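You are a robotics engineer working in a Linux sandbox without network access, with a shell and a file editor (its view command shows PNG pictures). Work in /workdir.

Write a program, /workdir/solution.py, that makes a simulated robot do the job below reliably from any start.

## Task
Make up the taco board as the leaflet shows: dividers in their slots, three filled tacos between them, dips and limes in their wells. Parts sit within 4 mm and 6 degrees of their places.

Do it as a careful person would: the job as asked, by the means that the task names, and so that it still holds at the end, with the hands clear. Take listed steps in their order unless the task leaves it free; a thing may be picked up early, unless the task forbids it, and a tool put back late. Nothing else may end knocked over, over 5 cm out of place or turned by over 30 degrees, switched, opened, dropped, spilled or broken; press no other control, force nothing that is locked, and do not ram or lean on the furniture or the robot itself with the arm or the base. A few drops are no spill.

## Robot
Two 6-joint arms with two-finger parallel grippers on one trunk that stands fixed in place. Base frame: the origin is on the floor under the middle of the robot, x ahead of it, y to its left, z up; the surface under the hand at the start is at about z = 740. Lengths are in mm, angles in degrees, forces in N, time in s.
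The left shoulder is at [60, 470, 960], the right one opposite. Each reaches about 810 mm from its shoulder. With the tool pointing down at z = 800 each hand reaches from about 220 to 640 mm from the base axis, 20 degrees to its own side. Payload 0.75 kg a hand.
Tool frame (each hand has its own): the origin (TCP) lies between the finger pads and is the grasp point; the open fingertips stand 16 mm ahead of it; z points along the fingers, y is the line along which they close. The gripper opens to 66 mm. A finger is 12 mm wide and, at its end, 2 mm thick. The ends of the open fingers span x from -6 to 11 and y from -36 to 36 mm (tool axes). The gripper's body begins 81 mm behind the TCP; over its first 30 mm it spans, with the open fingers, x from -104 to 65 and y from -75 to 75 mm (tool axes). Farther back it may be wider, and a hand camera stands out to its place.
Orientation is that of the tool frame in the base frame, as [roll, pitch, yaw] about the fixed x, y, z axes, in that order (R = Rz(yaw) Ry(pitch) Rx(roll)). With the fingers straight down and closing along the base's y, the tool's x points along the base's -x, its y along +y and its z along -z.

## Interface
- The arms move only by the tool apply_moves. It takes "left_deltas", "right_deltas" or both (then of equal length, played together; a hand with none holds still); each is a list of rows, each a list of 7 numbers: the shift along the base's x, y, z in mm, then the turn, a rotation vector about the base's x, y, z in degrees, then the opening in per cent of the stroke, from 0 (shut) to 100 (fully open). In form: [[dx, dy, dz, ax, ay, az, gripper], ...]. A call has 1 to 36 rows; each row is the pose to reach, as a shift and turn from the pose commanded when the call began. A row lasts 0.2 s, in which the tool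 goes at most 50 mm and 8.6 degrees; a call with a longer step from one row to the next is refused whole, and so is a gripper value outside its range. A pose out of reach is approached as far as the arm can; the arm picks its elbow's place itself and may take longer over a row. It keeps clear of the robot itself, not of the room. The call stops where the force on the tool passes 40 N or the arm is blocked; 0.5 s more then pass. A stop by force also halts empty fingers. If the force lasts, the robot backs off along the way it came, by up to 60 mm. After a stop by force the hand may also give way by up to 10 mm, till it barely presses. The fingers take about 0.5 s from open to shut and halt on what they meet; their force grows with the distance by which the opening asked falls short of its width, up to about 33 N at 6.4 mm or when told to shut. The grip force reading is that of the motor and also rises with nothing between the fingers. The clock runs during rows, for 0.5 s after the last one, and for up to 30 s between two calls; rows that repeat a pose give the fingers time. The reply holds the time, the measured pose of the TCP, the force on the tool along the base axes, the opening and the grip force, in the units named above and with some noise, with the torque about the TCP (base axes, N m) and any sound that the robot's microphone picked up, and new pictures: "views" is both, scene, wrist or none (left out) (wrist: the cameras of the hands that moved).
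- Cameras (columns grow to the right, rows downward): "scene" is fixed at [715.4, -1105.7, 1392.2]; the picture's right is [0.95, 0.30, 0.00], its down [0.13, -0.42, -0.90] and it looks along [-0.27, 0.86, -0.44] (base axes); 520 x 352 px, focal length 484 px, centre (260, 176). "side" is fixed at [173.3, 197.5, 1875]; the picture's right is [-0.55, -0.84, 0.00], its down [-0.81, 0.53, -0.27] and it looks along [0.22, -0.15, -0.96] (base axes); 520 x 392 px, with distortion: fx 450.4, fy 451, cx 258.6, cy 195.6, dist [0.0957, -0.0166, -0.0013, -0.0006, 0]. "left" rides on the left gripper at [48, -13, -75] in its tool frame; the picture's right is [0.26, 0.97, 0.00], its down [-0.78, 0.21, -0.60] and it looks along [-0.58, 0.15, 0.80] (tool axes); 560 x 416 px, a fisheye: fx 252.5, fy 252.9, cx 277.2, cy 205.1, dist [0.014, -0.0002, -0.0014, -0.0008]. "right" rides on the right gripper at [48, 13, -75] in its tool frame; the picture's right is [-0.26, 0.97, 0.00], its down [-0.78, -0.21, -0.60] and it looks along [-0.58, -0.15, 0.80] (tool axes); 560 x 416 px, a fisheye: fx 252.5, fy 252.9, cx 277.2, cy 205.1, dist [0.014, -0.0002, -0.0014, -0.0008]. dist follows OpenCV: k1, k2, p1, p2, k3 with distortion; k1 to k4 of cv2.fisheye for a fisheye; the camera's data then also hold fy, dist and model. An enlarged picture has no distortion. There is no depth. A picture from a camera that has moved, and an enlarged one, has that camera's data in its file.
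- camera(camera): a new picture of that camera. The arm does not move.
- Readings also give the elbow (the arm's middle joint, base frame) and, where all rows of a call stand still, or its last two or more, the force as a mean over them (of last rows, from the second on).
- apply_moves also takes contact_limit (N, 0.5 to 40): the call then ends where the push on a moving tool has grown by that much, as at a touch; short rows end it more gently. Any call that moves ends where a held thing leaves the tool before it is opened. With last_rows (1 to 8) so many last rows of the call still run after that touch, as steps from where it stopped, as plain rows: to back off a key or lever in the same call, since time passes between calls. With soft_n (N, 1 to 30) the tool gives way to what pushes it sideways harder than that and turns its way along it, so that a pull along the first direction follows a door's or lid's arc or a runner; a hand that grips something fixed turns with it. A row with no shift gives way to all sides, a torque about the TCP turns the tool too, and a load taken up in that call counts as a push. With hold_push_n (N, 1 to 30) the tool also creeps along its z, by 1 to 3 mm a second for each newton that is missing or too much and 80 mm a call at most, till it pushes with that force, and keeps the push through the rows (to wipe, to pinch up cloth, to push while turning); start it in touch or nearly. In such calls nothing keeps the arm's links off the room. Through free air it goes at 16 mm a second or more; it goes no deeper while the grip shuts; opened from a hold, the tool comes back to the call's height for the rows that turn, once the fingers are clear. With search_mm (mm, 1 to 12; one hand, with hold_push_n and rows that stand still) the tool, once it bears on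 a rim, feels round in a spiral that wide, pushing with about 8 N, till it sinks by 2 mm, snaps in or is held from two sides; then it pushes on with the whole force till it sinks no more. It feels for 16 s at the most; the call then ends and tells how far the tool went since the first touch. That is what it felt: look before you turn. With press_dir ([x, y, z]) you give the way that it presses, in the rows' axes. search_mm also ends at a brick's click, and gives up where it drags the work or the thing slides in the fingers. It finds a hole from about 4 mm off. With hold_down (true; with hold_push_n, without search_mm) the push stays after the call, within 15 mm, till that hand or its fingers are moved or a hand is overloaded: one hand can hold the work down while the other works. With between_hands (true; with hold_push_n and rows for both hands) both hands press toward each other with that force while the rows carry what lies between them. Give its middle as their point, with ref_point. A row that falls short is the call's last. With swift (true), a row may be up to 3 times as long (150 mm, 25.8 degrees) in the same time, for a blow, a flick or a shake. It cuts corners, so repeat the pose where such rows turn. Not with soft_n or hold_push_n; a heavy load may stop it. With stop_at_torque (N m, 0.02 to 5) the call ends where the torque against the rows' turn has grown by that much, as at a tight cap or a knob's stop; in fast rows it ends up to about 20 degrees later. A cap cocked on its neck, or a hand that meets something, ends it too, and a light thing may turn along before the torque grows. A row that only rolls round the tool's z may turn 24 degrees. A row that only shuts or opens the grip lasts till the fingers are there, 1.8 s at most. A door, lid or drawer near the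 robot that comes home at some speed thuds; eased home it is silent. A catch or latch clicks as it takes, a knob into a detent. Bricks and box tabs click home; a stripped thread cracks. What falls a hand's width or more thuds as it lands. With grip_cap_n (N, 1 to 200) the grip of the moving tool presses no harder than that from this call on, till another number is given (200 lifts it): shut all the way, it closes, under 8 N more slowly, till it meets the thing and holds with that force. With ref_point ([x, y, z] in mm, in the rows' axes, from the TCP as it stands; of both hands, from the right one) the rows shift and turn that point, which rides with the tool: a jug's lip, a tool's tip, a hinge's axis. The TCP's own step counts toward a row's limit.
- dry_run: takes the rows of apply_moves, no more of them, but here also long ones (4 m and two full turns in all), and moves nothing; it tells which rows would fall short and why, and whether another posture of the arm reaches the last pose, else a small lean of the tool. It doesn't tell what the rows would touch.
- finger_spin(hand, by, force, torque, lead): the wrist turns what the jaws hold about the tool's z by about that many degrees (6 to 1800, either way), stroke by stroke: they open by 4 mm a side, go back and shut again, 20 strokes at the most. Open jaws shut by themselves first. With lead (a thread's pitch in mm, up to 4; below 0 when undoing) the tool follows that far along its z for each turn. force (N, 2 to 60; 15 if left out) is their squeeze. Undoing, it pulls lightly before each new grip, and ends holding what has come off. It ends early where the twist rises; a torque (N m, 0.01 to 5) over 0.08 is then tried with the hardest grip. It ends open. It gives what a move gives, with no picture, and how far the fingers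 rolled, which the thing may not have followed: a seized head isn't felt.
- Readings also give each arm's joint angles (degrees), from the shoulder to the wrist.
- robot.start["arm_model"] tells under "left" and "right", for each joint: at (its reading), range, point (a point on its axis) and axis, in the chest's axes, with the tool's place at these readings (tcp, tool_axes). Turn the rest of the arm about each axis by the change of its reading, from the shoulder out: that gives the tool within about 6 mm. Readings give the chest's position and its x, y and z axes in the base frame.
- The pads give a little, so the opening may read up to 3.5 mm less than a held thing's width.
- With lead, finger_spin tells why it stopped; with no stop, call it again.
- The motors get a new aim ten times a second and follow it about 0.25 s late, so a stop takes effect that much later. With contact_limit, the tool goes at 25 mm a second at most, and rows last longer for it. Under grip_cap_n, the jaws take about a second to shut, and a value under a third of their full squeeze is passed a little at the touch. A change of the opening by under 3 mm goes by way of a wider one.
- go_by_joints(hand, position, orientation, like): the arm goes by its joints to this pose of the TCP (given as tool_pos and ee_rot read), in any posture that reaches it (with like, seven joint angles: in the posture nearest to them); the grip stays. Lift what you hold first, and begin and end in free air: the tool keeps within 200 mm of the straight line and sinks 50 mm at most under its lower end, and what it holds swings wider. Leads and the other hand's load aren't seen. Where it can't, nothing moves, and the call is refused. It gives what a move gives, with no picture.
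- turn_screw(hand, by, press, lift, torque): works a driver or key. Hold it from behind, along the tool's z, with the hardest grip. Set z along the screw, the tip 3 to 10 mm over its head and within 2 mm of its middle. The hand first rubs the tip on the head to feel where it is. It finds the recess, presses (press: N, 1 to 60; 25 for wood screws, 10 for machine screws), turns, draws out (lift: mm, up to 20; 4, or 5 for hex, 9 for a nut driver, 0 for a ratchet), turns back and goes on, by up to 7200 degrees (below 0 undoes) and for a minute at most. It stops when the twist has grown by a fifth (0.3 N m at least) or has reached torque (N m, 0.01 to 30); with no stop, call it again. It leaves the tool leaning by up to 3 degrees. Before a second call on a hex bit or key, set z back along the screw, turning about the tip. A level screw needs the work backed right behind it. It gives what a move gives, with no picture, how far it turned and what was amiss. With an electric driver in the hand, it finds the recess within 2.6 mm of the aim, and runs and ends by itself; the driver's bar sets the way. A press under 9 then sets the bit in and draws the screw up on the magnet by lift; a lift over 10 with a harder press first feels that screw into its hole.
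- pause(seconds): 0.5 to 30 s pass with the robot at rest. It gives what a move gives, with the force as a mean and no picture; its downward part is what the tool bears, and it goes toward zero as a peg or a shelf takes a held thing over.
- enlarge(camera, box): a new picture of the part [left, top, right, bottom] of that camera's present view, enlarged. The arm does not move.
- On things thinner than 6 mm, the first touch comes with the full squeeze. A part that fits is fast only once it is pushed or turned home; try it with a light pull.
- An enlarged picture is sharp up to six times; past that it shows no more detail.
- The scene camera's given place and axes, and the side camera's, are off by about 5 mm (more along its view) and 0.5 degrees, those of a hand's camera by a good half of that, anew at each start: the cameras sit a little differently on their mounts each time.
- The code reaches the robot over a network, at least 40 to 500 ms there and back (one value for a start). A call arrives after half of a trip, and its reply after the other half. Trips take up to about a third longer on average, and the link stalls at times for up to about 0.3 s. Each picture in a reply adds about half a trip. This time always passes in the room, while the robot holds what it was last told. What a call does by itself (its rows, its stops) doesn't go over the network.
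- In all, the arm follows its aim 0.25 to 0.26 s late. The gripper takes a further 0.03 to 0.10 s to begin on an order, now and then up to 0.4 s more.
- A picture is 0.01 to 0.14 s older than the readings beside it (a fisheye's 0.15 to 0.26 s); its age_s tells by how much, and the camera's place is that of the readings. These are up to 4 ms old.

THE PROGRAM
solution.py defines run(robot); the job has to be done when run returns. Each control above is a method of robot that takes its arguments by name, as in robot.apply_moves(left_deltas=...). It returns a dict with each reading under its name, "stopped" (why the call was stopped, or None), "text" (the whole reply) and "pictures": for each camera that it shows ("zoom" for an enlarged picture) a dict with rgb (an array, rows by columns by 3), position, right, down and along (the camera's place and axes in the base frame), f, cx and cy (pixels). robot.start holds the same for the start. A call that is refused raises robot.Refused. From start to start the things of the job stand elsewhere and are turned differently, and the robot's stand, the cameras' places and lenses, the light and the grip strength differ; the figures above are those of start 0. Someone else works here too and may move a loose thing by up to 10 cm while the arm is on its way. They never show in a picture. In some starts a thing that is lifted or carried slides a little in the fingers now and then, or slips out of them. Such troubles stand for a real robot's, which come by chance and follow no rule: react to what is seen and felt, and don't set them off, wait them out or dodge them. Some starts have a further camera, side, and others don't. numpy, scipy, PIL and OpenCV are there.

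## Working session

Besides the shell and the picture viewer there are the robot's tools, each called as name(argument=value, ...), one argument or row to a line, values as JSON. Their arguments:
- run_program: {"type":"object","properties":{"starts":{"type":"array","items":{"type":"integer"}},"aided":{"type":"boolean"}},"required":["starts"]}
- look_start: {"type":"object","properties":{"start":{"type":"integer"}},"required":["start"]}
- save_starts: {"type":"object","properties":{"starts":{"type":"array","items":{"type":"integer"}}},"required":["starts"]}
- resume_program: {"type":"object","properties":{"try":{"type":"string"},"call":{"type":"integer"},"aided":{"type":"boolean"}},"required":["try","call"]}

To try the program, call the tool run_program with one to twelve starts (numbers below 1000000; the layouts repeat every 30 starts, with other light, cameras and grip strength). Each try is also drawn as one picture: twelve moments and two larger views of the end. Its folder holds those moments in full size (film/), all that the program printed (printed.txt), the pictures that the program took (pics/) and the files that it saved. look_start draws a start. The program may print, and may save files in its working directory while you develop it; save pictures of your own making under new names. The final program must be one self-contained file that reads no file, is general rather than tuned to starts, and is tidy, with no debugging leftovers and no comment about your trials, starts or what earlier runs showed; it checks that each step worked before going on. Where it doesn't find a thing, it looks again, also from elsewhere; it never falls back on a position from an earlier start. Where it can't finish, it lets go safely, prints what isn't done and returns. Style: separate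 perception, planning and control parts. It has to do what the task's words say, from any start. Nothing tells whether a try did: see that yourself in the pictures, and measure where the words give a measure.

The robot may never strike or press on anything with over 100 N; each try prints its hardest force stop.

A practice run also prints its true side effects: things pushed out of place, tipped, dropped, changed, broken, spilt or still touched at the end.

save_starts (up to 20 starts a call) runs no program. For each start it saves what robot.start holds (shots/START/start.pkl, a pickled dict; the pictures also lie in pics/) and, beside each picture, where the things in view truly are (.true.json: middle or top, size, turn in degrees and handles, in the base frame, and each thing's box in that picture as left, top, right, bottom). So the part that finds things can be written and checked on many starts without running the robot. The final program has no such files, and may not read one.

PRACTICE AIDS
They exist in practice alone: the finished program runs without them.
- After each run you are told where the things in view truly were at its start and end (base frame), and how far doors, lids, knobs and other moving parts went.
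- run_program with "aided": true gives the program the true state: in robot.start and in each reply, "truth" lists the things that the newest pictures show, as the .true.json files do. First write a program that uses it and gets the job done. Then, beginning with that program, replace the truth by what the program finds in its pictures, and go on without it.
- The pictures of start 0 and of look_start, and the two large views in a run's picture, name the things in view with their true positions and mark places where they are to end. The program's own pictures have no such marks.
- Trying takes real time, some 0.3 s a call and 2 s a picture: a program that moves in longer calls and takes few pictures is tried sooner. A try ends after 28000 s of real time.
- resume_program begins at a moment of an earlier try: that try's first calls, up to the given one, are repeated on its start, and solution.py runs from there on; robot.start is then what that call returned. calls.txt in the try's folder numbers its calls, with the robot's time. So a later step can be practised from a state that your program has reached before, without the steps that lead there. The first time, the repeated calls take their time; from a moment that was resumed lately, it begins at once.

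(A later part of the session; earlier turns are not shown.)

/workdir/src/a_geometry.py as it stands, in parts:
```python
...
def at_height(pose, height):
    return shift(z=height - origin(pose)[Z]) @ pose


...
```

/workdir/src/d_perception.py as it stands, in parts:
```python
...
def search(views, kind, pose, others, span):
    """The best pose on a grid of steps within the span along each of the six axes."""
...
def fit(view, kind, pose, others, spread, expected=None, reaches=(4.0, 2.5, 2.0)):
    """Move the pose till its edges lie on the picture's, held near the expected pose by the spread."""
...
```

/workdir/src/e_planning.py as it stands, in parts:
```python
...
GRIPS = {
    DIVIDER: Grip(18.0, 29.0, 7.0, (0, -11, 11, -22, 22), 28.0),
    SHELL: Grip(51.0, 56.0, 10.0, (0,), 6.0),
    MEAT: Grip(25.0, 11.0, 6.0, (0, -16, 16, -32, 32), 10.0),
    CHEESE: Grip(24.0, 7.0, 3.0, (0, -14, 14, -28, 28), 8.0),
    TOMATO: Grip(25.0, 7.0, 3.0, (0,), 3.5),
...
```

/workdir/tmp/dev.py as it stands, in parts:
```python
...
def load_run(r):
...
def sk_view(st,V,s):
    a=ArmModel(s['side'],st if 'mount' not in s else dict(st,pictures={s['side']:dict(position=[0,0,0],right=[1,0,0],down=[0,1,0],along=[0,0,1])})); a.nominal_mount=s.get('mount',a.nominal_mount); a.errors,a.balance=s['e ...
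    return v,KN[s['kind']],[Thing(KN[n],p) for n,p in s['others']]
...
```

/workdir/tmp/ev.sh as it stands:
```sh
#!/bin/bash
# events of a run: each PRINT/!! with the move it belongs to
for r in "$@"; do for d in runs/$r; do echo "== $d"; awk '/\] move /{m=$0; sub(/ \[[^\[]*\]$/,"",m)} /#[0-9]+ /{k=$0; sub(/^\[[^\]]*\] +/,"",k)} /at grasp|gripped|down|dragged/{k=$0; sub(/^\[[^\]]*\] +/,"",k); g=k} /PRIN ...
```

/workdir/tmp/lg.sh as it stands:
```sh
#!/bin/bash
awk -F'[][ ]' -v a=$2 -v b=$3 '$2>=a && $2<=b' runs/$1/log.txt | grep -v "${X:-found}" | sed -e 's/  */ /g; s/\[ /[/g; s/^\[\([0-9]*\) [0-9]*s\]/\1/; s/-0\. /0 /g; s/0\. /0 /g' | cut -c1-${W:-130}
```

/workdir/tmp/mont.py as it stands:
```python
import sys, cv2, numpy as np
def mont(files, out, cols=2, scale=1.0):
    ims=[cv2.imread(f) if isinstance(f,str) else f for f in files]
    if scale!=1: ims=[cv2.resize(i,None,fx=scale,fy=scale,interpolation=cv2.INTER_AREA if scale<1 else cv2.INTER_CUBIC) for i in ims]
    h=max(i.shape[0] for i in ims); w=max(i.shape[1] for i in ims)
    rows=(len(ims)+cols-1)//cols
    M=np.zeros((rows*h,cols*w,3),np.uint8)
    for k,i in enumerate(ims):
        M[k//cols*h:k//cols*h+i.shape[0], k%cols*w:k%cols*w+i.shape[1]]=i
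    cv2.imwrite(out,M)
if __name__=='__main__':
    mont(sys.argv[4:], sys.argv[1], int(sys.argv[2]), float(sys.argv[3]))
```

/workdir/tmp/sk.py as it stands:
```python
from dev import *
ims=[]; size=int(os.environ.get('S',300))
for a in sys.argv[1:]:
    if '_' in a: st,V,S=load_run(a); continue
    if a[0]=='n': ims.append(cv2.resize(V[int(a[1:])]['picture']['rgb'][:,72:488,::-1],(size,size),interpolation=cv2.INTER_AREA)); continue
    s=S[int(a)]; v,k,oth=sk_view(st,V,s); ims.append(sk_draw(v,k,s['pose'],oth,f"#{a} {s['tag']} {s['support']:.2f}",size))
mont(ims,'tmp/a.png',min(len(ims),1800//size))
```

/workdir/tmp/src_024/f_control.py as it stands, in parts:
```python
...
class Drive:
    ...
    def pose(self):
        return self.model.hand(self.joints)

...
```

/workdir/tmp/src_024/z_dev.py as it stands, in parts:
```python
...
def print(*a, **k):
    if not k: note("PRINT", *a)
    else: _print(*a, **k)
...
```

run_program(
  starts=[308,309,310,311,312,313,314,315,316,317,318],
)

```text
start 308: the program ran to its end; ended at 1148 s after 316 calls; force stops 0; side effects: none; picture: runs/025_start308/film.png
truly, at the start (base frame, mm): taco board middle [410.0, 5.0, 752.0], turned -89.0 degrees; taco divider middle [299.0, 403.0, 766.0], turned 74.0 degrees; taco divider middle [309.0, 358.0, 766.0], turned -90.0 degrees; taco divider middle [309.0, 298.0, 766.0], turned -90.0 degrees; taco divider middle [323.0, 245.0, 766.0], turned 94.0 degrees; stand-up shell middle [469.0, 413.0, 774.0], turned -90.0 degrees; taco meat portion middle [502.0, -224.0, 754.0], turned -91.0 degrees; cheese stick middle [269.0, -300.0, 750.0], turned 163.0 degrees; tomato slice middle [260.0, 56.0, 746.0], turned -19.0 degrees; stand-up shell middle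 [469.0, 328.0, 774.0], turned -90.0 degrees; taco meat portion middle [502.0, -280.0, 754.0], turned -91.0 degrees; cheese stick middle [384.0, -278.0, 750.0], turned -91.0 degrees; avocado slice middle [245.0, -59.0, 746.0], turned -93.0 degrees; stand-up shell middle [469.0, 243.0, 774.0], turned -90.0 degrees; taco meat portion middle [501.0, -336.0, 754.0], turned -91.0 degrees; cheese stick middle [383.0, -334.0, 750.0], turned -91.0 degrees
truly, at the end (base frame, mm): taco board middle [410.0, 6.0, 752.0], turned -89.0 degrees; taco divider middle [440.0, 142.0, 776.0], turned 91.0 degrees; taco divider middle [442.0, 74.0, 776.0], turned -89.0 degrees; taco divider middle [444.0, -62.0, 776.0], turned -89.0 degrees; taco divider middle [442.0, 7.0, 776.0], turned 91.0 degrees; stand-up shell middle [440.0, 108.0, 794.0], turned -88.0 degrees; taco meat portion middle [442.0, 39.0, 777.0], turned -88.0 degrees; cheese stick middle [443.0, -29.0, 793.0], turned 89.0 degrees; tomato slice middle [441.0, 109.0, 805.0], turned -89.0 degrees; stand-up shell middle [441.0, 40.0, 794.0], turned -89.0 degrees; taco meat portion middle [445.0, -28.0, 777.0], turned -91.0 degrees; cheese stick middle [438.0, 108.0, 793.0], turned 91.0 degrees; avocado slice middle [442.0, 41.0, 805.0], turned -89.0 degrees; stand-up shell middle [444.0, -28.0, 794.0], turned -90.0 degrees; taco meat portion middle [440.0, 110.0, 777.0], turned 92.0 degrees; cheese stick middle [442.0, 40.0, 793.0], turned 94.0 degrees

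start 309: the program ran to its end; ended at 1426 s after 395 calls; force stops 0; side effects: none; picture: runs/025_start309/film.png
truly, at the start (base frame, mm): taco board middle [513.0, 43.0, 752.0], turned -92.0 degrees; taco divider middle [433.0, 468.0, 766.0], turned -145.0 degrees; taco divider middle [409.0, 408.0, 766.0], turned -90.0 degrees; taco divider middle [409.0, 348.0, 766.0], turned -90.0 degrees; taco divider middle [409.0, 288.0, 766.0], turned -90.0 degrees; stand-up shell middle [569.0, 463.0, 774.0], turned -90.0 degrees; taco meat portion middle [597.0, -178.0, 754.0], turned -90.0 degrees; cheese stick middle [497.0, -191.0, 750.0], turned -137.0 degrees; tomato slice middle [335.0, -99.0, 746.0], turned -24.0 degrees; stand-up shell middle [569.0, 378.0, 774.0], turned -90.0 degrees; taco meat portion middle [597.0, -234.0, 754.0], turned -90.0 degrees; cheese stick middle [388.0, -477.0, 746.0], turned -132.0 degrees; avocado slice middle [311.0, -289.0, 746.0], turned 7.0 degrees; stand-up shell middle [332.0, 124.0, 770.0], turned 19.0 degrees; taco meat portion middle [597.0, -290.0, 754.0], turned -90.0 degrees; cheese stick middle [479.0, -290.0, 750.0], turned -90.0 degrees
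truly, at the end (base frame, mm): taco board middle [516.0, 42.0, 752.0], turned -93.0 degrees; taco divider middle [549.0, 40.0, 776.0], turned -93.0 degrees; taco divider middle [547.0, -28.0, 776.0], turned 87.0 degrees; taco divider middle [552.0, 108.0, 776.0], turned -92.0 degrees; taco divider middle [555.0, 176.0, 776.0], turned -93.0 degrees; stand-up shell middle [555.0, 141.0, 794.0], turned -94.0 degrees; taco meat portion middle [547.0, 7.0, 777.0], turned -93.0 degrees; cheese stick middle [547.0, 5.0, 793.0], turned -91.0 degrees; tomato slice middle [550.0, 7.0, 805.0], turned -93.0 degrees; stand-up shell middle [551.0, 73.0, 794.0], turned -94.0 degrees; taco meat portion middle [551.0, 72.0, 777.0], turned 85.0 degrees; cheese stick middle [552.0, 71.0, 793.0], turned 86.0 degrees; avocado slice middle [552.0, 74.0, 805.0], turned -94.0 degrees; stand-up shell middle [549.0, 6.0, 794.0], turned 87.0 degrees; taco meat portion middle [555.0, 143.0, 777.0], turned 86.0 degrees; cheese stick middle [554.0, 142.0, 793.0], turned 86.0 degrees

start 310: the program ran to its end; ended at 1289 s after 361 calls; force stops 0; side effects: none; picture: runs/025_start310/film.png
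truly, at the start (base frame, mm): taco board middle [414.0, 94.0, 752.0], turned -90.0 degrees; taco divider middle [309.0, 518.0, 766.0], turned -90.0 degrees; taco divider middle [336.0, 452.0, 766.0], turned 113.0 degrees; taco divider middle [309.0, 398.0, 766.0], turned -90.0 degrees; taco divider middle [309.0, 338.0, 766.0], turned -90.0 degrees; stand-up shell middle [435.0, 537.0, 774.0], turned 87.0 degrees; taco meat portion middle [497.0, -128.0, 754.0], turned -90.0 degrees; cheese stick middle [379.0, -128.0, 750.0], turned -90.0 degrees; tomato slice middle [269.0, -155.0, 750.0], turned -112.0 degrees; stand-up shell middle [469.0, 428.0, 774.0], turned -90.0 degrees; taco meat portion middle [497.0, -184.0, 754.0], turned -90.0 degrees; cheese stick middle [379.0, -184.0, 750.0], turned -90.0 degrees; avocado slice middle [233.0, 94.0, 746.0], turned 4.0 degrees; stand-up shell middle [446.0, 351.0, 774.0], turned -84.0 degrees; taco meat portion middle [497.0, -240.0, 754.0], turned -90.0 degrees; cheese stick middle [379.0, -240.0, 750.0], turned -90.0 degrees
truly, at the end (base frame, mm): taco board middle [414.0, 94.0, 752.0], turned -90.0 degrees; taco divider middle [446.0, 230.0, 776.0], turned -90.0 degrees; taco divider middle [447.0, 26.0, 776.0], turned 90.0 degrees; taco divider middle [446.0, 163.0, 776.0], turned -90.0 degrees; taco divider middle [447.0, 94.0, 776.0], turned -89.0 degrees; stand-up shell middle [448.0, 127.0, 794.0], turned 91.0 degrees; taco meat portion middle [448.0, 58.0, 777.0], turned -88.0 degrees; cheese stick middle [447.0, 60.0, 793.0], turned -88.0 degrees; tomato slice middle [447.0, 59.0, 805.0], turned -91.0 degrees; stand-up shell middle [446.0, 195.0, 794.0], turned -89.0 degrees; taco meat portion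 middle [448.0, 129.0, 777.0], turned -89.0 degrees; cheese stick middle [448.0, 128.0, 793.0], turned -89.0 degrees; avocado slice middle [447.0, 128.0, 805.0], turned -90.0 degrees; stand-up shell middle [449.0, 59.0, 794.0], turned -88.0 degrees; taco meat portion middle [446.0, 197.0, 777.0], turned -89.0 degrees; cheese stick middle [447.0, 196.0, 793.0], turned -89.0 degrees

start 311: the program ran to its end; ended at 1888 s after 527 calls; force stops 1, the hardest at 42 N; side effects: none; picture: runs/025_start311/film.png
truly, at the start (base frame, mm): taco board middle [398.0, 38.0, 752.0], turned -90.0 degrees; taco divider middle [303.0, 463.0, 766.0], turned -91.0 degrees; taco divider middle [301.0, 403.0, 766.0], turned -91.0 degrees; taco divider middle [322.0, 353.0, 766.0], turned -108.0 degrees; taco divider middle [298.0, 283.0, 766.0], turned -91.0 degrees; stand-up shell middle [462.0, 454.0, 774.0], turned -91.0 degrees; taco meat portion middle [497.0, -178.0, 754.0], turned -90.0 degrees; cheese stick middle [379.0, -178.0, 750.0], turned -90.0 degrees; tomato slice middle [233.0, -92.0, 746.0], turned -130.0 degrees; stand-up shell middle [460.0, 369.0, 774.0], turned -91.0 degrees; taco meat portion middle [497.0, -234.0, 754.0], turned -90.0 degrees; cheese stick middle [390.0, -371.0, 750.0], turned -85.0 degrees; avocado slice middle [351.0, -304.0, 750.0], turned -125.0 degrees; stand-up shell middle [458.0, 284.0, 774.0], turned -91.0 degrees; taco meat portion middle [497.0, -290.0, 754.0], turned -90.0 degrees; cheese stick middle [309.0, -455.0, 746.0], turned -130.0 degrees
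truly, at the end (base frame, mm): taco board middle [398.0, 38.0, 752.0], turned -90.0 degrees; taco divider middle [431.0, -30.0, 776.0], turned 90.0 degrees; taco divider middle [431.0, 38.0, 776.0], turned -90.0 degrees; taco divider middle [433.0, 173.0, 776.0], turned -90.0 degrees; taco divider middle [432.0, 106.0, 776.0], turned -91.0 degrees; stand-up shell middle [433.0, 140.0, 794.0], turned -91.0 degrees; taco meat portion middle [433.0, 140.0, 777.0], turned -92.0 degrees; cheese stick middle [433.0, 140.0, 793.0], turned 89.0 degrees; tomato slice middle [431.0, 140.0, 805.0], turned -91.0 degrees; stand-up shell middle [431.0, 72.0, 794.0], turned -90.0 degrees; taco meat portion middle [431.0, 4.0, 777.0], turned 89.0 degrees; cheese stick middle [431.0, 71.0, 793.0], turned 87.0 degrees; avocado slice middle [431.0, 72.0, 805.0], turned -90.0 degrees; stand-up shell middle [432.0, 3.0, 794.0], turned -90.0 degrees; taco meat portion middle [432.0, 71.0, 777.0], turned -90.0 degrees; cheese stick middle [433.0, 3.0, 793.0], turned -90.0 degrees

start 312: the program ran to its end; ended at 1270 s after 352 calls; force stops 0; side effects: none; picture: runs/025_start312/film.png
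truly, at the start (base frame, mm): taco board middle [424.0, 98.0, 752.0], turned -90.0 degrees; taco divider middle [359.0, 518.0, 766.0], turned -90.0 degrees; taco divider middle [359.0, 458.0, 766.0], turned -90.0 degrees; taco divider middle [359.0, 398.0, 766.0], turned -90.0 degrees; taco divider middle [390.0, 327.0, 766.0], turned -74.0 degrees; stand-up shell middle [519.0, 513.0, 774.0], turned -90.0 degrees; taco meat portion middle [596.0, -164.0, 754.0], turned 180.0 degrees; cheese stick middle [348.0, -416.0, 746.0], turned -33.0 degrees; tomato slice middle [267.0, -59.0, 746.0], turned 80.0 degrees; stand-up shell middle [337.0, 631.0, 770.0], turned 124.0 degrees; taco meat portion middle [611.0, 28.0, 750.0], turned -8.0 degrees; cheese stick middle [429.0, -184.0, 750.0], turned -90.0 degrees; avocado slice middle [329.0, -184.0, 750.0], turned -90.0 degrees; stand-up shell middle [519.0, 343.0, 774.0], turned -90.0 degrees; taco meat portion middle [535.0, -233.0, 754.0], turned -179.0 degrees; cheese stick middle [370.0, -126.0, 750.0], turned -99.0 degrees
truly, at the end (base frame, mm): taco board middle [424.0, 98.0, 752.0], turned -90.0 degrees; taco divider middle [456.0, 234.0, 776.0], turned -89.0 degrees; taco divider middle [457.0, 166.0, 776.0], turned -89.0 degrees; taco divider middle [457.0, 99.0, 776.0], turned -89.0 degrees; taco divider middle [457.0, 31.0, 776.0], turned -89.0 degrees; stand-up shell middle [456.0, 200.0, 794.0], turned -89.0 degrees; taco meat portion middle [456.0, 134.0, 777.0], turned 91.0 degrees; cheese stick middle [457.0, 65.0, 793.0], turned 91.0 degrees; tomato slice middle [458.0, 200.0, 805.0], turned -89.0 degrees; stand-up shell middle [458.0, 64.0, 794.0], turned 91.0 degrees; taco meat portion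 middle [457.0, 64.0, 777.0], turned 91.0 degrees; cheese stick middle [457.0, 201.0, 793.0], turned -89.0 degrees; avocado slice middle [459.0, 133.0, 805.0], turned -89.0 degrees; stand-up shell middle [457.0, 133.0, 794.0], turned -89.0 degrees; taco meat portion middle [456.0, 200.0, 777.0], turned 91.0 degrees; cheese stick middle [456.0, 134.0, 793.0], turned -89.0 degrees

start 313: the program ran to its end; ended at 1664 s after 421 calls; force stops 0; side effects: none; picture: runs/025_start313/film.png
truly, at the start (base frame, mm): taco board middle [454.0, 50.0, 752.0], turned -90.0 degrees; taco divider middle [381.0, 446.0, 766.0], turned -86.0 degrees; taco divider middle [359.0, 408.0, 766.0], turned -90.0 degrees; taco divider middle [359.0, 348.0, 766.0], turned -90.0 degrees; taco divider middle [359.0, 288.0, 766.0], turned -90.0 degrees; stand-up shell middle [519.0, 463.0, 774.0], turned -90.0 degrees; taco meat portion middle [547.0, -178.0, 754.0], turned -90.0 degrees; cheese stick middle [281.0, -10.0, 746.0], turned 91.0 degrees; tomato slice middle [240.0, -233.0, 746.0], turned -162.0 degrees; stand-up shell middle [519.0, 378.0, 774.0], turned -90.0 degrees; taco meat portion middle [547.0, -234.0, 754.0], turned -90.0 degrees; cheese stick middle [463.0, -222.0, 750.0], turned -165.0 degrees; avocado slice middle [418.0, -344.0, 750.0], turned -42.0 degrees; stand-up shell middle [519.0, 293.0, 774.0], turned -90.0 degrees; taco meat portion middle [547.0, -290.0, 754.0], turned -90.0 degrees; cheese stick middle [429.0, -290.0, 750.0], turned -90.0 degrees
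truly, at the end (base frame, mm): taco board middle [454.0, 50.0, 752.0], turned -90.0 degrees; taco divider middle [487.0, 49.0, 776.0], turned 90.0 degrees; taco divider middle [487.0, -18.0, 776.0], turned 90.0 degrees; taco divider middle [487.0, 186.0, 776.0], turned -90.0 degrees; taco divider middle [487.0, 118.0, 776.0], turned -90.0 degrees; stand-up shell middle [487.0, 17.0, 794.0], turned -89.0 degrees; taco meat portion middle [489.0, 16.0, 777.0], turned -89.0 degrees; cheese stick middle [486.0, 152.0, 793.0], turned 91.0 degrees; tomato slice middle [487.0, 16.0, 805.0], turned -89.0 degrees; stand-up shell middle [486.0, 153.0, 794.0], turned -89.0 degrees; taco meat portion middle [486.0, 85.0, 777.0], turned 90.0 degrees; cheese stick middle [487.0, 84.0, 793.0], turned -90.0 degrees; avocado slice middle [487.0, 84.0, 805.0], turned -90.0 degrees; stand-up shell middle [487.0, 84.0, 794.0], turned -90.0 degrees; taco meat portion middle [486.0, 153.0, 777.0], turned 90.0 degrees; cheese stick middle [489.0, 15.0, 793.0], turned -90.0 degrees

start 314: the program ran to its end; ended at 1301 s after 354 calls; force stops 0; side effects: none; picture: runs/025_start314/film.png
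truly, at the start (base frame, mm): taco board middle [390.0, 111.0, 752.0], turned 168.0 degrees; taco divider middle [336.0, 501.0, 766.0], turned -105.0 degrees; taco divider middle [302.0, 443.0, 766.0], turned -91.0 degrees; taco divider middle [300.0, 383.0, 766.0], turned -91.0 degrees; taco divider middle [317.0, 323.0, 766.0], turned 92.0 degrees; stand-up shell middle [463.0, 495.0, 774.0], turned -91.0 degrees; taco meat portion middle [497.0, -128.0, 754.0], turned -90.0 degrees; cheese stick middle [379.0, -128.0, 750.0], turned -90.0 degrees; tomato slice middle [279.0, -128.0, 750.0], turned -90.0 degrees; stand-up shell middle [493.0, 405.0, 774.0], turned 101.0 degrees; taco meat portion middle [497.0, -184.0, 754.0], turned -90.0 degrees; cheese stick middle [379.0, -184.0, 750.0], turned -90.0 degrees; avocado slice middle [544.0, -326.0, 750.0], turned 70.0 degrees; stand-up shell middle [459.0, 325.0, 774.0], turned -91.0 degrees; taco meat portion middle [497.0, -240.0, 754.0], turned -90.0 degrees; cheese stick middle [379.0, -240.0, 750.0], turned -90.0 degrees
truly, at the end (base frame, mm): taco board middle [392.0, 110.0, 752.0], turned 168.0 degrees; taco divider middle [452.0, 62.0, 776.0], turned 168.0 degrees; taco divider middle [318.0, 92.0, 776.0], turned 168.0 degrees; taco divider middle [385.0, 77.0, 776.0], turned 168.0 degrees; taco divider middle [518.0, 49.0, 776.0], turned -12.0 degrees; stand-up shell middle [484.0, 55.0, 794.0], turned 168.0 degrees; taco meat portion middle [484.0, 55.0, 777.0], turned -11.0 degrees; cheese stick middle [484.0, 57.0, 793.0], turned -12.0 degrees; tomato slice middle [483.0, 56.0, 805.0], turned 168.0 degrees; stand-up shell middle [353.0, 84.0, 794.0], turned -12.0 degrees; taco meat portion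 middle [418.0, 71.0, 777.0], turned -12.0 degrees; cheese stick middle [420.0, 69.0, 793.0], turned -12.0 degrees; avocado slice middle [419.0, 72.0, 805.0], turned 168.0 degrees; stand-up shell middle [419.0, 71.0, 794.0], turned 168.0 degrees; taco meat portion middle [353.0, 85.0, 777.0], turned -13.0 degrees; cheese stick middle [354.0, 86.0, 793.0], turned -12.0 degrees

start 315: the program ran to its end; ended at 1276 s after 357 calls; force stops 0; side effects: none; picture: runs/025_start315/film.png
truly, at the start (base frame, mm): taco board middle [491.0, 52.0, 752.0], turned -88.0 degrees; taco divider middle [409.0, 468.0, 766.0], turned -90.0 degrees; taco divider middle [409.0, 408.0, 766.0], turned -90.0 degrees; taco divider middle [409.0, 348.0, 766.0], turned -90.0 degrees; taco divider middle [409.0, 288.0, 766.0], turned -90.0 degrees; stand-up shell middle [569.0, 463.0, 774.0], turned -90.0 degrees; taco meat portion middle [707.0, -218.0, 750.0], turned -50.0 degrees; cheese stick middle [454.0, -182.0, 750.0], turned -70.0 degrees; tomato slice middle [331.0, -79.0, 746.0], turned 138.0 degrees; stand-up shell middle [569.0, 378.0, 774.0], turned -90.0 degrees; taco meat portion middle [587.0, -258.0, 754.0], turned 79.0 degrees; cheese stick middle [466.0, -233.0, 750.0], turned -90.0 degrees; avocado slice middle [330.0, 168.0, 746.0], turned -16.0 degrees; stand-up shell middle [569.0, 293.0, 774.0], turned -90.0 degrees; taco meat portion middle [474.0, -483.0, 750.0], turned 147.0 degrees; cheese stick middle [600.0, -368.0, 750.0], turned -27.0 degrees
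truly, at the end (base frame, mm): taco board middle [491.0, 52.0, 752.0], turned -89.0 degrees; taco divider middle [521.0, 188.0, 776.0], turned -89.0 degrees; taco divider middle [526.0, -16.0, 776.0], turned 91.0 degrees; taco divider middle [525.0, 53.0, 776.0], turned -88.0 degrees; taco divider middle [522.0, 120.0, 776.0], turned -89.0 degrees; stand-up shell middle [522.0, 155.0, 794.0], turned -88.0 degrees; taco meat portion middle [525.0, 18.0, 777.0], turned -89.0 degrees; cheese stick middle [522.0, 154.0, 793.0], turned 92.0 degrees; tomato slice middle [523.0, 154.0, 805.0], turned -88.0 degrees; stand-up shell middle [525.0, 88.0, 794.0], turned -88.0 degrees; taco meat portion middle [521.0, 155.0, 777.0], turned -88.0 degrees; cheese stick middle [523.0, 87.0, 793.0], turned 87.0 degrees; avocado slice middle [523.0, 89.0, 805.0], turned -89.0 degrees; stand-up shell middle [526.0, 17.0, 794.0], turned -88.0 degrees; taco meat portion middle [522.0, 87.0, 777.0], turned -88.0 degrees; cheese stick middle [527.0, 18.0, 793.0], turned -88.0 degrees

start 316: the program ran to its end; ended at 1345 s after 354 calls; force stops 0; side effects: none; picture: runs/025_start316/film.png
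truly, at the start (base frame, mm): taco board middle [485.0, 56.0, 752.0], turned -90.0 degrees; taco divider middle [359.0, 468.0, 766.0], turned -90.0 degrees; taco divider middle [359.0, 408.0, 766.0], turned -90.0 degrees; taco divider middle [359.0, 348.0, 766.0], turned -90.0 degrees; taco divider middle [347.0, 281.0, 766.0], turned 147.0 degrees; stand-up shell middle [395.0, 576.0, 770.0], turned -85.0 degrees; taco meat portion middle [728.0, -314.0, 750.0], turned -135.0 degrees; cheese stick middle [429.0, -178.0, 750.0], turned -90.0 degrees; tomato slice middle [297.0, -207.0, 750.0], turned -168.0 degrees; stand-up shell middle [516.0, 410.0, 774.0], turned 4.0 degrees; taco meat portion middle [547.0, -234.0, 754.0], turned -90.0 degrees; cheese stick middle [278.0, 124.0, 746.0], turned 131.0 degrees; avocado slice middle [275.0, -59.0, 746.0], turned -165.0 degrees; stand-up shell middle [519.0, 293.0, 774.0], turned -90.0 degrees; taco meat portion middle [429.0, -250.0, 754.0], turned -88.0 degrees; cheese stick middle [429.0, -290.0, 750.0], turned -90.0 degrees
truly, at the end (base frame, mm): taco board middle [485.0, 56.0, 752.0], turned -90.0 degrees; taco divider middle [518.0, 191.0, 776.0], turned -90.0 degrees; taco divider middle [518.0, 123.0, 776.0], turned -90.0 degrees; taco divider middle [517.0, -12.0, 776.0], turned 90.0 degrees; taco divider middle [518.0, 55.0, 776.0], turned -90.0 degrees; stand-up shell middle [519.0, 90.0, 794.0], turned -89.0 degrees; taco meat portion middle [518.0, 23.0, 777.0], turned 91.0 degrees; cheese stick middle [518.0, 22.0, 793.0], turned -90.0 degrees; tomato slice middle [517.0, 21.0, 805.0], turned -90.0 degrees; stand-up shell middle [518.0, 22.0, 794.0], turned 91.0 degrees; taco meat portion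 middle [518.0, 91.0, 777.0], turned 91.0 degrees; cheese stick middle [518.0, 158.0, 793.0], turned -88.0 degrees; avocado slice middle [518.0, 90.0, 805.0], turned -90.0 degrees; stand-up shell middle [519.0, 157.0, 794.0], turned -89.0 degrees; taco meat portion middle [519.0, 158.0, 777.0], turned 90.0 degrees; cheese stick middle [519.0, 89.0, 793.0], turned 90.0 degrees

start 317: the program ran to its end; ended at 629 s after 158 calls; force stops 1, the hardest at 40 N; side effects: none; picture: runs/025_start317/film.png
truly, at the start (base frame, mm): taco board middle [539.0, -3.0, 752.0], turned -85.0 degrees; taco divider middle [400.0, 412.0, 766.0], turned -90.0 degrees; taco divider middle [415.0, 354.0, 766.0], turned 76.0 degrees; taco divider middle [399.0, 292.0, 766.0], turned -90.0 degrees; taco divider middle [399.0, 232.0, 766.0], turned -90.0 degrees; stand-up shell middle [560.0, 406.0, 774.0], turned -90.0 degrees; taco meat portion middle [777.0, -339.0, 750.0], turned 116.0 degrees; cheese stick middle [353.0, -144.0, 746.0], turned 100.0 degrees; tomato slice middle [468.0, -516.0, 746.0], turned 82.0 degrees; stand-up shell middle [559.0, 321.0, 774.0], turned -90.0 degrees; taco meat portion middle [597.0, -284.0, 754.0], turned -90.0 degrees; cheese stick middle [479.0, -284.0, 750.0], turned -90.0 degrees; avocado slice middle [629.0, -403.0, 750.0], turned -8.0 degrees; stand-up shell middle [559.0, 236.0, 774.0], turned -90.0 degrees; taco meat portion middle [597.0, -340.0, 754.0], turned -90.0 degrees; cheese stick middle [479.0, -340.0, 750.0], turned -90.0 degrees
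truly, at the end (base frame, mm): taco board middle [539.0, -3.0, 752.0], turned -85.0 degrees; taco divider middle [452.0, 84.0, 773.0], turned -18.0 degrees; taco divider middle [561.0, 135.0, 776.0], turned 95.0 degrees; taco divider middle [572.0, -1.0, 776.0], turned 95.0 degrees; taco divider middle [567.0, 67.0, 776.0], turned -85.0 degrees; stand-up shell middle [560.0, 406.0, 774.0], turned -90.0 degrees; taco meat portion middle [777.0, -339.0, 750.0], turned 116.0 degrees; cheese stick middle [353.0, -144.0, 746.0], turned 100.0 degrees; tomato slice middle [468.0, -516.0, 746.0], turned 82.0 degrees; stand-up shell middle [559.0, 321.0, 774.0], turned -90.0 degrees; taco meat portion middle [597.0, -284.0, 754.0], turned -90.0 degrees; cheese stick middle [479.0, -284.0, 750.0], turned -90.0 degrees; avocado slice middle [629.0, -403.0, 750.0], turned -8.0 degrees; stand-up shell middle [559.0, 236.0, 774.0], turned -90.0 degrees; taco meat portion middle [597.0, -340.0, 754.0], turned -90.0 degrees; cheese stick middle [479.0, -340.0, 750.0], turned -90.0 degrees

start 318: the program ran to its end; ended at 1483 s after 387 calls; force stops 0; side effects: none; picture: runs/025_start318/film.png
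truly, at the start (base frame, mm): taco board middle [468.0, 97.0, 752.0], turned -91.0 degrees; taco divider middle [359.0, 518.0, 766.0], turned -90.0 degrees; taco divider middle [359.0, 458.0, 766.0], turned -90.0 degrees; taco divider middle [369.0, 413.0, 766.0], turned 88.0 degrees; taco divider middle [367.0, 347.0, 766.0], turned 82.0 degrees; stand-up shell middle [519.0, 513.0, 774.0], turned -90.0 degrees; taco meat portion middle [547.0, -128.0, 754.0], turned -90.0 degrees; cheese stick middle [429.0, -128.0, 750.0], turned -90.0 degrees; tomato slice middle [302.0, -2.0, 746.0], turned 34.0 degrees; stand-up shell middle [519.0, 428.0, 774.0], turned -90.0 degrees; taco meat portion middle [651.0, -214.0, 750.0], turned -164.0 degrees; cheese stick middle [384.0, -316.0, 750.0], turned -84.0 degrees; avocado slice middle [314.0, -229.0, 750.0], turned 70.0 degrees; stand-up shell middle [519.0, 343.0, 774.0], turned -90.0 degrees; taco meat portion middle [547.0, -240.0, 754.0], turned -90.0 degrees; cheese stick middle [429.0, -240.0, 750.0], turned -90.0 degrees
truly, at the end (base frame, mm): taco board middle [472.0, 95.0, 752.0], turned -91.0 degrees; taco divider middle [504.0, 94.0, 776.0], turned -91.0 degrees; taco divider middle [503.0, 26.0, 776.0], turned 89.0 degrees; taco divider middle [506.0, 163.0, 776.0], turned 89.0 degrees; taco divider middle [507.0, 230.0, 776.0], turned 89.0 degrees; stand-up shell middle [507.0, 196.0, 794.0], turned -91.0 degrees; taco meat portion middle [506.0, 196.0, 777.0], turned 89.0 degrees; cheese stick middle [505.0, 129.0, 793.0], turned 91.0 degrees; tomato slice middle [507.0, 197.0, 805.0], turned -91.0 degrees; stand-up shell middle [506.0, 130.0, 794.0], turned -94.0 degrees; taco meat portion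 middle [503.0, 60.0, 777.0], turned -91.0 degrees; cheese stick middle [504.0, 59.0, 793.0], turned -91.0 degrees; avocado slice middle [505.0, 129.0, 805.0], turned -93.0 degrees; stand-up shell middle [504.0, 60.0, 794.0], turned -91.0 degrees; taco meat portion middle [506.0, 129.0, 777.0], turned 86.0 degrees; cheese stick middle [505.0, 196.0, 793.0], turned 89.0 degrees
```

```bash
cd /workdir; cp -r src tmp/src_025; for d in runs/025_*; do echo -n "${d: -3}: $(grep PRINT $d/log.txt | tail -n1 | cut -d' ' -f4-8) ($(grep -c PRINT $d/log.txt)); "; done; echo; W=150 N=12 tmp/ev.sh 025_start317; W=130 N=40 tmp/ev.sh 025_start311 | grep -v "stands otherwise"
```

```text
308: The taco board is made (1); 309: The taco board is made (1); 310: The taco board is made (1); 311: The taco board is made (14); 312: The taco board is made (1); 313: Not in place: lime. (19); 314: The taco board is made (11); 315: The taco board is made (2); 316: The taco board is made (4); 317: Not in place: divider, shell, (6); 318: The taco board is made (5); 
== runs/025_start317
[69 266s] move divider right carry-final 2.66 32.0 [483.4 76.3 764.4] [573.4 4.4 754.4] [180. 0. -41.]
 [75 284s] !! stopped in row 11 (right hand): the held thing left the tool; the commanded pose is now the measured one <gripped 16.7 [-0.5 2.1 -1. ]>
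 [77 290s] the divider slipped out of the fingers. <gripped 16.7 [-0.5 2.1 -1. ]>
[105 408s] move divider right carry-final 4.21 32.0 [488.4 77.3 764.4] [573.4 4.4 754.4] [-0. 0. 40.]
 [118 459s] no divider is in sight and in reach. <#38 locate divider [0.5 0.2 -0.1 0. -0. 0.6] 0.67 0.51 0.64>
 [130 506s] !! stopped in row 16 (left hand): the force on the tool passed its limit at 40 N (the readings are from after the stop); the commanded pos
 [131 508s] Starting over: the left arm was held up on its way. <#38 locate divider [0.5 0.2 -0.1 0. -0. 0.6] 0.67 0.51 0.64>
 [131 508s] no divider is in sight and in reach. <#38 locate divider [0.5 0.2 -0.1 0. -0. 0.6] 0.67 0.51 0.64>
 [144 556s] no divider is in sight and in reach. <#38 locate divider [0.5 0.2 -0.1 0. -0. 0.6] 0.67 0.51 0.64>
 [158 629s] Not in place: divider, shell, shell, shell, meat, meat, meat, cheese, cheese, cheese, tomato slice, avocado slice, tomato slice, lime, lim
 [158 629s] end; wall 863.58 cpu 58.47 <#38 locate divider [0.5 0.2 -0.1 0. -0. 0.6] 0.67 0.51 0.64>
== runs/025_start311
[116 430s] move meat left carry-final 2.52 39.0 [333.1 60.6 764.5] [429. 142.9 767.4] [180. 0. -8.]
 [122 452s] !! stopped in row 26 (left hand): the held thing left the tool; the commanded pose is now the measured one <gripped 24
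 [124 457s] the meat slipped out of the fingers. <gripped 24.4 [-2.2 -0.5 -2.3]>
[163 626s] move meat right carry-final 5.41 39.0 [496.1 -284.3 744. ] [427.5 74.7 767.3] [-0. 0. -36.]
 [175 663s] a shell is no longer in its place. <#95 locate meat [4.7 -1. -0.1 -0. 0. -0.2] 0.26 0.66 1.0>
[188 702s] move shell left shove-final 1.29 60.0 [418.2 73. 764. ] [428.2 75. 764. ] [-0. 0. -16.]
 [191 710s] the shell is not where it was expected. <#105 locate shell [-1.6 0.3 0.9 0. -0. 0.1] 0.3 0.22 0.82>
[217 842s] move meat left carry 3.74 39.0 [496.1 68.3 764. ] [473.3 303.9 744. ] [-0. 0. -8.]
[227 877s] move meat left carry 3.21 34.0 [345.7 111.5 764. ] [475.9 471.9 744. ] [180. 0. -8.]
 [237 910s] no shell is in sight and in reach. <#116 locate meat [-1.1 -0.4 0.3 0. -0. 0. ] 0.52 0.92 1.0>
[273 1023s] move meat left drag-final 1.5 0.0 [427.8 81.1 767.2] [427.8 77.1 767.2] [180. 0. 0.]
 [282 1046s] a shell is no longer in its place. <#140 locate meat [-1.7 0.7 0. -0. 0. 0.1] 0.64 0.44 1.0>
[335 1224s] move cheese right carry-final 5.25 38.0 [307.7 -452.8 740. ] [427.1 75. 787.1] [-0. 0. -36.]
 [345 1258s] the fingers missed the cheese. <gripped 34.1 [0.6 1.6 2.6]>
[345 1258s] move cheese right carry-final 6.82 38.0 [305.5 -450.6 740. ] [427.1 75. 787.1] [-0. 0. -41.]
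 [352 1280s] the fingers missed the cheese. <gripped 33.3 [1.7 1.5 2.3]>
[375 1367s] move cheese right carry-final 2.38 38.0 [305.3 -450.7 740. ] [427.8 6.4 787.1] [180. 0. 8.]
 [382 1390s] the fingers missed the cheese. <gripped 33.5 [0.1 -2.1 -0.9]>
[382 1390s] move cheese right carry-final 2.73 38.0 [307.8 -452.6 740. ] [427.8 6.4 787.1] [-0. 0. -8.]
 [391 1422s] the fingers missed the cheese. <gripped 37.9 [-0.2 0.5 0.2]>
[391 1422s] move cheese right carry-final 3.14 38.0 [306.8 -452. 740. ] [427.8 6.4 787.1] [180. 0. -24.]
 [396 1441s] !! stopped in row 6 (right hand): the force on the tool passed its limit at 42 N (the readings are from after the sto
[425 1548s] move avocado slice right carry 2.09 39.0 [351.4 -298.9 744. ] [343.9 -34.5 763.8] [-0. 0. -8.]
 [432 1572s] the fingers missed the avocado slice. <gripped 37.0 [-0.3 0.1 -0.3]>
[453 1651s] move tomato slice right carry-final 2.55 39.0 [668.4 -335.9 740. ] [427.3 6.9 799.2] [-0. 0. -24.]
 [461 1676s] the fingers missed the tomato slice. <gripped 34.9 [2. 1.2 1.3]>
[507 1824s] move cream dip right carry-final 0.34 66.0 [280.4 -208.1 744. ] [336.2 -78. 754.6] [45. 0. 0.]
[508 1829s] move cream dip right carry-final 0.33 66.0 [283.1 -201.6 744. ] [336.2 -78. 754.6] [45. 0. 0.]
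 [527 1888s] The taco board is made up. <#345 locate cream dip [-1.2 -0.7 0.2 -0. 0. -0. ] 0.65 0.78 0.71>
 [527 1888s] end; wall 2501.95 cpu 267.05 <#345 locate cream dip [-1.2 -0.7 0.2 -0. 0. -0. ] 0.65 0.78 0.71>
```

```bash
cd /workdir; tmp/lg.sh 025_start311 379 399 | grep -v "#\|move"; grep -E "^ *(380|389|395|396)[ :.]" runs/025_start311/calls.txt | cut -c1-260; W=135 N=30 tmp/ev.sh 025_start313 | grep -v "stands otherwise" | tail -n 24
```

```text
379 at grasp [-0.3 0.3 -0.6] [0.2 0.4 0.3]
380 gripped 33.5 [0.1 -2.1 -0.9]
381 opened 37.8 [1. 1.7 0.3]
382 PRINT Looking again: the fingers missed the cheese.
387 settle [1.7 -0.8 -0.8] [0.3 -0.8 -0.2]
388 at grasp [0.2 -0.1 0.1] [0.1 0 0 ]
389 gripped 37.9 [-0.2 0.5 0.2]
390 opened 39.0 [0.6 0.5 0 ]
391 PRINT Looking again: the fingers missed the cheese.
396 !! stopped in row 6 (right hand): the force on the tool passed its limit at 42 N (the readings are from after the stop); the c
396 at grasp [1.2 0.6 1.5] [0.2 -0.6 -0.6]
397 gripped 23.3 [2. -2. 1.]
398 carried [0.5 -0.5 6.4] 23.4
380 1384.2 s apply_moves
389 1415.9 s apply_moves
395 1439.0 s apply_moves
396 1441.3 s apply_moves
[319 1178s] move lime right carry-final 1.52 60.0 [710.6 -311.2 740. ] [390.6 23.3 754.3] [45. 0. -30.]
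 [320 1187s] the lime is not where it was expected. <#224 locate lime [-1.8 -2.8 -0.3 -0. -0. 0. ] 0.22 0.83 1.0>
[323 1201s] move lime right carry-final 2.44 60.0 [710.6 -311.7 740. ] [390.6 23.3 754.3] [-150. 0. 24.]
 [326 1211s] the lime is not where it was expected. <#226 locate lime [3.3 0.5 -0.3 -0. -0. -0. ] 0.2 0.66 1.0>
[330 1234s] move lime right carry-final 2.54 60.0 [710.3 -311.7 740. ] [390.6 23.3 754.3] [165. 0. 32.]
 [334 1255s] the lime is not where it was expected. <#228 locate lime [0.8 0.8 -0.2 0. -0. -0. ] 0.26 0.3 1.0>
[337 1272s] move lime right carry-final 3.19 60.0 [710.3 -311.7 740. ] [390.6 23.3 754.3] [15. 0. -24.]
 [338 1280s] the lime is not where it was expected. <#229 locate lime [-1.5 0.2 -0.6 0. -0. -0. ] 0.2 0.9 1.0>
[341 1294s] move lime right carry-final 3.32 60.0 [710.5 -311.5 740. ] [390.6 23.3 754.3] [-30. 0. -41.]
 [342 1300s] the lime is not where it was expected. <#230 locate lime [-2.1 3.3 -0.4 0. -0. -0. ] 0.19 0.34 1.0>
[345 1316s] move lime right carry-final 3.84 60.0 [710.3 -311.2 740. ] [390.6 23.3 754.3] [180. 0. 24.]
 [349 1337s] the lime is not where it was expected. <#232 locate lime [1.7 -1.1 -0.5 0. 0. 0. ] 0.2 0.73 1.0>
[352 1354s] move lime right carry-final 4.46 60.0 [712.7 -312.6 740. ] [390.6 23.3 754.3] [150. 0. 40.]
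 [356 1374s] the lime is not where it was expected. <#234 locate lime [0.7 0.7 -1. -0. 0. 0. ] 0.23 0.25 1.0>
[359 1390s] move lime right carry-final 4.6 60.0 [710.2 -311.3 740. ] [390.6 23.3 754.3] [45. 0. -36.]
 [361 1400s] the lime is not where it was expected. <#235 locate lime [-2.5 -3.3 -0.2 -0. -0. -0. ] 0.22 0.75 1.0>
[364 1414s] move lime right carry-final 4.76 60.0 [710.5 -311.1 740. ] [390.6 23.3 754.3] [-15. 0. -54.]
 [365 1422s] the lime is not where it was expected. <#236 locate lime [-6. 5.8 -0.4 0. 0. -0. ] 0.22 0.34 1.0>
[368 1439s] move lime right carry-final 4.99 60.0 [710.4 -311.4 740. ] [390.6 23.3 754.3] [-0. 0. -24.]
 [369 1446s] the lime is not where it was expected. <#237 locate lime [-1.3 0.4 -0.6 0. -0. 0. ] 0.18 0.85 1.0>
[372 1460s] move lime right carry-final 5.62 60.0 [710.1 -311.6 740. ] [390.6 23.3 754.3] [-150. 0. 24.]
 [375 1470s] the lime is not where it was expected. <#239 locate lime [2.9 0.7 -0.2 -0. -0. 0. ] 0.21 0.66 1.0>
[379 1494s] move lime right carry-final 6.02 60.0 [710.8 -311.1 740. ] [390.6 23.3 754.3] [30. 0. -24.]
 [380 1502s] the lime is not where it was expected. <#240 locate lime [-2.1 -0.8 -0.4 0. -0. 0. ] 0.2 0.88 1.0>
```

```bash
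cd /workdir; export OMP_NUM_THREADS=1; S=260 python3 tmp/sk.py 025_start313 224 226 229 025_start311 105 025_start317 n77 n131 >/dev/null; tmp/lg.sh 025_start317 105 131 | grep -v "#" | cut -c1-120 | head -12; grep -E "^ *(37[89]|38[0178]|39[078]) " runs/025_start311/calls.txt | tr '\n' ';'; grep -c "gripped 3[0-9]" runs/02[0-5]*/log.txt | grep -v ":0"
```

```text
105 move divider right carry-final 4.21 32.0 [488.4 77.3 764.4] [573.4 4.4 754.4] [0 0 40.] [6.5 0 25.2]
109 at grasp [-0.9 -1. -1.6] [0 -0.1 0 ]
110 gripped 17.0 [2.1 -1.3 -1.2]
113 carried [-0.9 0.2 -0.7] 17.0
115 settle [-0.4 -0.7 -5.4] [-0.5 0.4 -0.3]
115 above [-0.5 0.4 -0.3] [0 0 0.3] drop 0.0
116 down [-0.1 0 0.4] [0 0.1 0.1]
117 opened 25.9 [0.3 0.3 0.2]
118 seat 0.66 [39.7 44.5 59.9]
118 RESULT divider [-0.7 0 0.6 0.7]
118 PRINT Looking again: no divider is in sight and in reach.
130 !! stopped in row 16 (left hand): the force on the tool passed its limit at 40 N (the readings are from after the st
378 1376.2 s apply_moves;379 1378.2 s apply_moves;380 1384.2 s apply_moves;381 1385.6 s apply_moves;387 1408.0 s apply_moves;388 1410.0 s apply_moves;390 1417.1 s apply_moves;397 1446.5 s apply_moves;398 1454.1 s apply_moves;runs/020_start48/log.txt:1
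runs/022_start51/log.txt:3
runs/024_start301/log.txt:1
runs/025_start311/log.txt:6Traceback (most recent call last):
  File "/workdir/tmp/sk.py", line 5, in <module>
    if a[0]=='n': ims.append(cv2.resize(V[int(a[1:])]['picture']['rgb'][:,72:488,::-1],(size,size),interpolation=cv2.INTER_AREA)); continue
                                        ~^^^^^^^^^^^^
KeyError: 131
```

View /workdir/tmp/a.png

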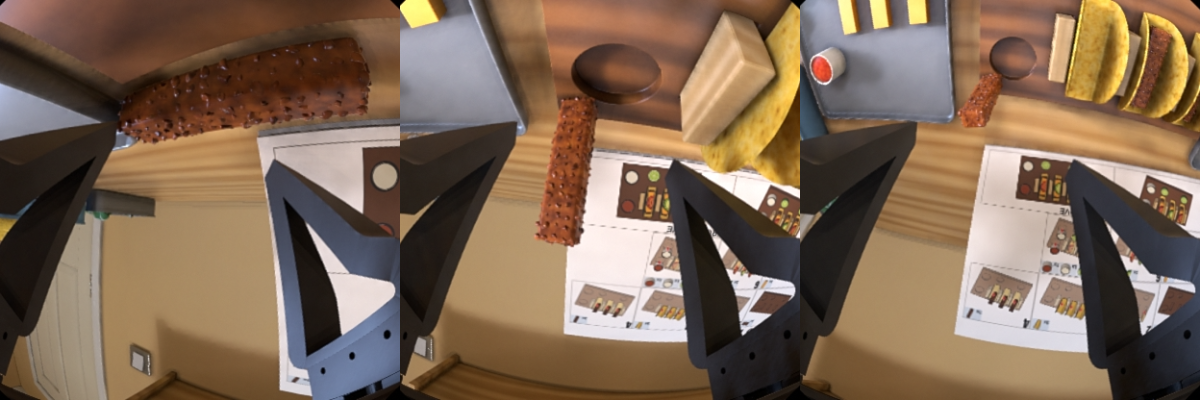

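```bash
cd /workdir; export OMP_NUM_THREADS=1; S=260 python3 tmp/sk.py 025_start313 224 226 229 025_start311 105 025_start317 n77 n129 >/dev/null; grep -B3 "gripped 3[0-9]" runs/020_start48/log.txt runs/022_start51/log.txt | grep -E "gripped|grasp" | cut -d/ -f2- | cut -c1-100; grep -E "gripped" runs/025_start311/log.txt | awk '{printf "%s ",$4}'
```

```text
020_start48/log.txt-[446 1694s]   at grasp [0.6 0.1 0.3] [-0.1 -0.  -0.2]
020_start48/log.txt:[447 1701s]   gripped 30.5 [0.  0.6 0.3]
022_start51/log.txt-[498 1881s]   at grasp [1.  1.5 3.4] [-0.2 -0.1 -0.1]
022_start51/log.txt:[499 1887s]   gripped 30.5 [ 0.1 -4.8  2.8]
022_start51/log.txt-[512 1938s]   at grasp [-1.8  3.3  0.5] [ 0.2  0.3 -0. ]
022_start51/log.txt:[513 1943s]   gripped 30.6 [-1.5  0.6  0.9]
022_start51/log.txt-[520 1967s]   at grasp [ 0.  -0.5 -0.3] [ 0.1 -0.1 -0.2]
022_start51/log.txt:[521 1973s]   gripped 34.1 [-1.7  1.8 -0.7]
16.9 16.8 17.0 17.1 49.7 49.5 49.9 24.3 24.4 24.3 24.8 24.2 49.8 24.5 24.8 49.2 24.5 49.1 24.4 23.4 23.3 34.1 33.3 23.6 23.2 33.5 37.9 23.3 23.3 20.9 37.0 21.4 19.6 34.9 27.3 43.8 42.9 51.5 52.1 
```

View /workdir/tmp/a.png

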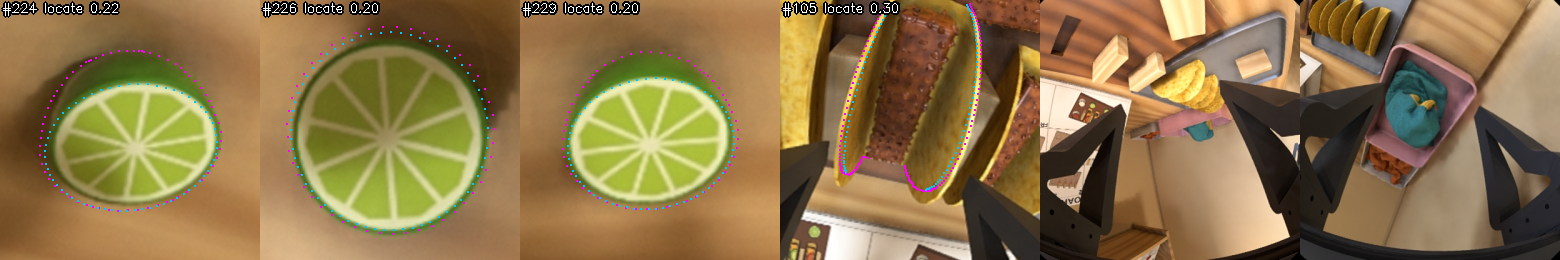

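```bash
cd /workdir; export OMP_NUM_THREADS=1; cat > tmp/t18.py <<'E'
from dev import *
def zfit(v,k,pose,oth):
    spin=1.0 if k.period else 1e-3
    start=search([v],k,pose,oth,[4,4,8,0,0,0]); return fit(v,k,start,oth,[8,8,4,0.1,0.1,7*spin],pose,(4,2.5,2,2))
for r in sys.argv[1:]:
    st,V,S=load_run(r); o=[]; L=open(glob.glob(f'runs/{r}*/log.txt')[0]).read().splitlines(); ks=[]
    for l in L:
        if '] move' in l: ks=[]
        if ' locate ' in l: ks.append(int(l.split('#')[1].split()[0]))
        if 'gripped' in l and len(ks)>=2:
            zs=[]
            for k in ks[-2:]:
                s=S[k]; v,kind,oth=sk_view(st,V,s); z0=s['expected'][2,3]; m=zfit(v,kind,at_height(s['pose'],z0),oth); zs.append(m.pose[2,3]-z0)
            g=float(l.split()[3]); o.append(f"{s['side'][0].upper()}{kind.name[:2]}{zs[0]:+.0f}{zs[1]:+.0f}"+('!' if g>GRIPS[kind].width+4 or g<5 else '')); ks=[]
    print(r[-3:],*o)
E
python3 tmp/t18.py 025_start311 025_start313 025_start308 025_start314 024_start305 024_start300
```

```text
311 Ldi+0-0 Ldi+1+0 Ldi+0+0 Ldi+1+1 Lsh-0-1 Lsh-0-1 Lsh-1-1 Rme+1+2 Lme+4+3 Rme+1+2 Lme+5+2 Rme+5+1 Lsh-1-2 Lme+0-1 Lme+2+2 Lsh-1-1 Lme+1+0 Lsh-1-1 Lme+2+1 Rch+3+2 Lch+1+1 Rch+2+3! Rch+2+3! Rch+3+3 Lch+1+1 Rch+2+3! Rch+2+3! Rch+2+2 Rto-0+0 Lto+1+0 Rav+0+1! Rav+0-1 Lav+2+0 Rto+2+1! Rto+3+1 Rli-1-1 Rli+1+1 Rsa+1+2 Rcr+1+1
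313 Ldi-0+0 Ldi+1+0 Ldi-0-0 Ldi-0-0 Lsh-2-2 Lsh-1-2 Lsh-1-2 Lsh-2-3 Rme-3-3 Lme+1+1 Rme-3-2 Lme+3+2 Rme-0-0 Lch+1+2 Rch+0-1 Lch+1+1 Rch+2-0 Rto-2-2 Lto+3+1 Rav-1-0 Lav+1+1 Rto+3+1 Lto+2-0 Rli-1-1 Rsa-0-1 Rcr-4-3
308 Ldi+1+1 Ldi+0+1 Ldi+1+0 Ldi+1+1 Lsh+0-1 Lsh-0-1 Lsh-1-2 Lsh-1-1 Rme+1+2 Lme+1+1 Rme+2+1 Rme+0+1 Rch+3+2 Lch+1+1 Rch+3+2 Rch+3+2 Lto-1-0 Lav-2-0 Rto+5+3 Rli-1-1 Rli+0-1 Rsa+0+0 Rcr+1+1
314 Ldi+1+1 Ldi+0+1 Ldi+1+1 Ldi+1+1 Lsh+0-0 Lsh+0-1 Lsh+0-1 Rme+2+1 Rme+2+1 Rme+0+1 Rch+2+1 Rch+3+2 Rch+3+2 Rto+1-2 Rav+3+1 Rto+1-1 Rli-1-2 Lli+0-0 Rli+0-2 Lli+0-0 Rsa+1+1 Rcr+1+2
305 Ldi+2+2 Ldi+1+1 Ldi+1+1 Ldi+1+1 Rdi+1+1 Lsh+3+2 Lsh+2+1 Lsh-1-2 Lsh+1+0 Lsh-2-2 Rme-1-2 Lme+3+1 Rme-3-3 Lme-0-1 Rme-2-5 Lme+2-1 Rch+1+0 Lch+1+1 Rch-1-1 Lch-0-1 Rch-1-2 Rto-2-3 Lto+1-3 Lav-5-1 Rto-1-0 Lto+0-1 Rli-5-3 Rli-5-4 Rli-4-3 Rli-2-2 Rli-3-3 Rli-3-3 Rli-3-3 Rli-3-3 Rli-3-3
300 Ldi+0+0 Ldi-0+0 Ldi-0-0 Ldi+0+0 Lsh-1-1 Lsh-1-2 Lsh-1-1 Rme+2+2 Lme+2+1 Rme+1+2 Lme+2+1 Rme+4+3 Lch+2+1 Rch+3+3 Lch+2+2 Rch+4+2 Rto+1-0 Lto+3+0 Lav+1+1 Lto-1-0 Rli-1-0 Lli+1-2 Rli-1-0 Rsa+1+1 Rcr+1+1 Rcr+1+1
```

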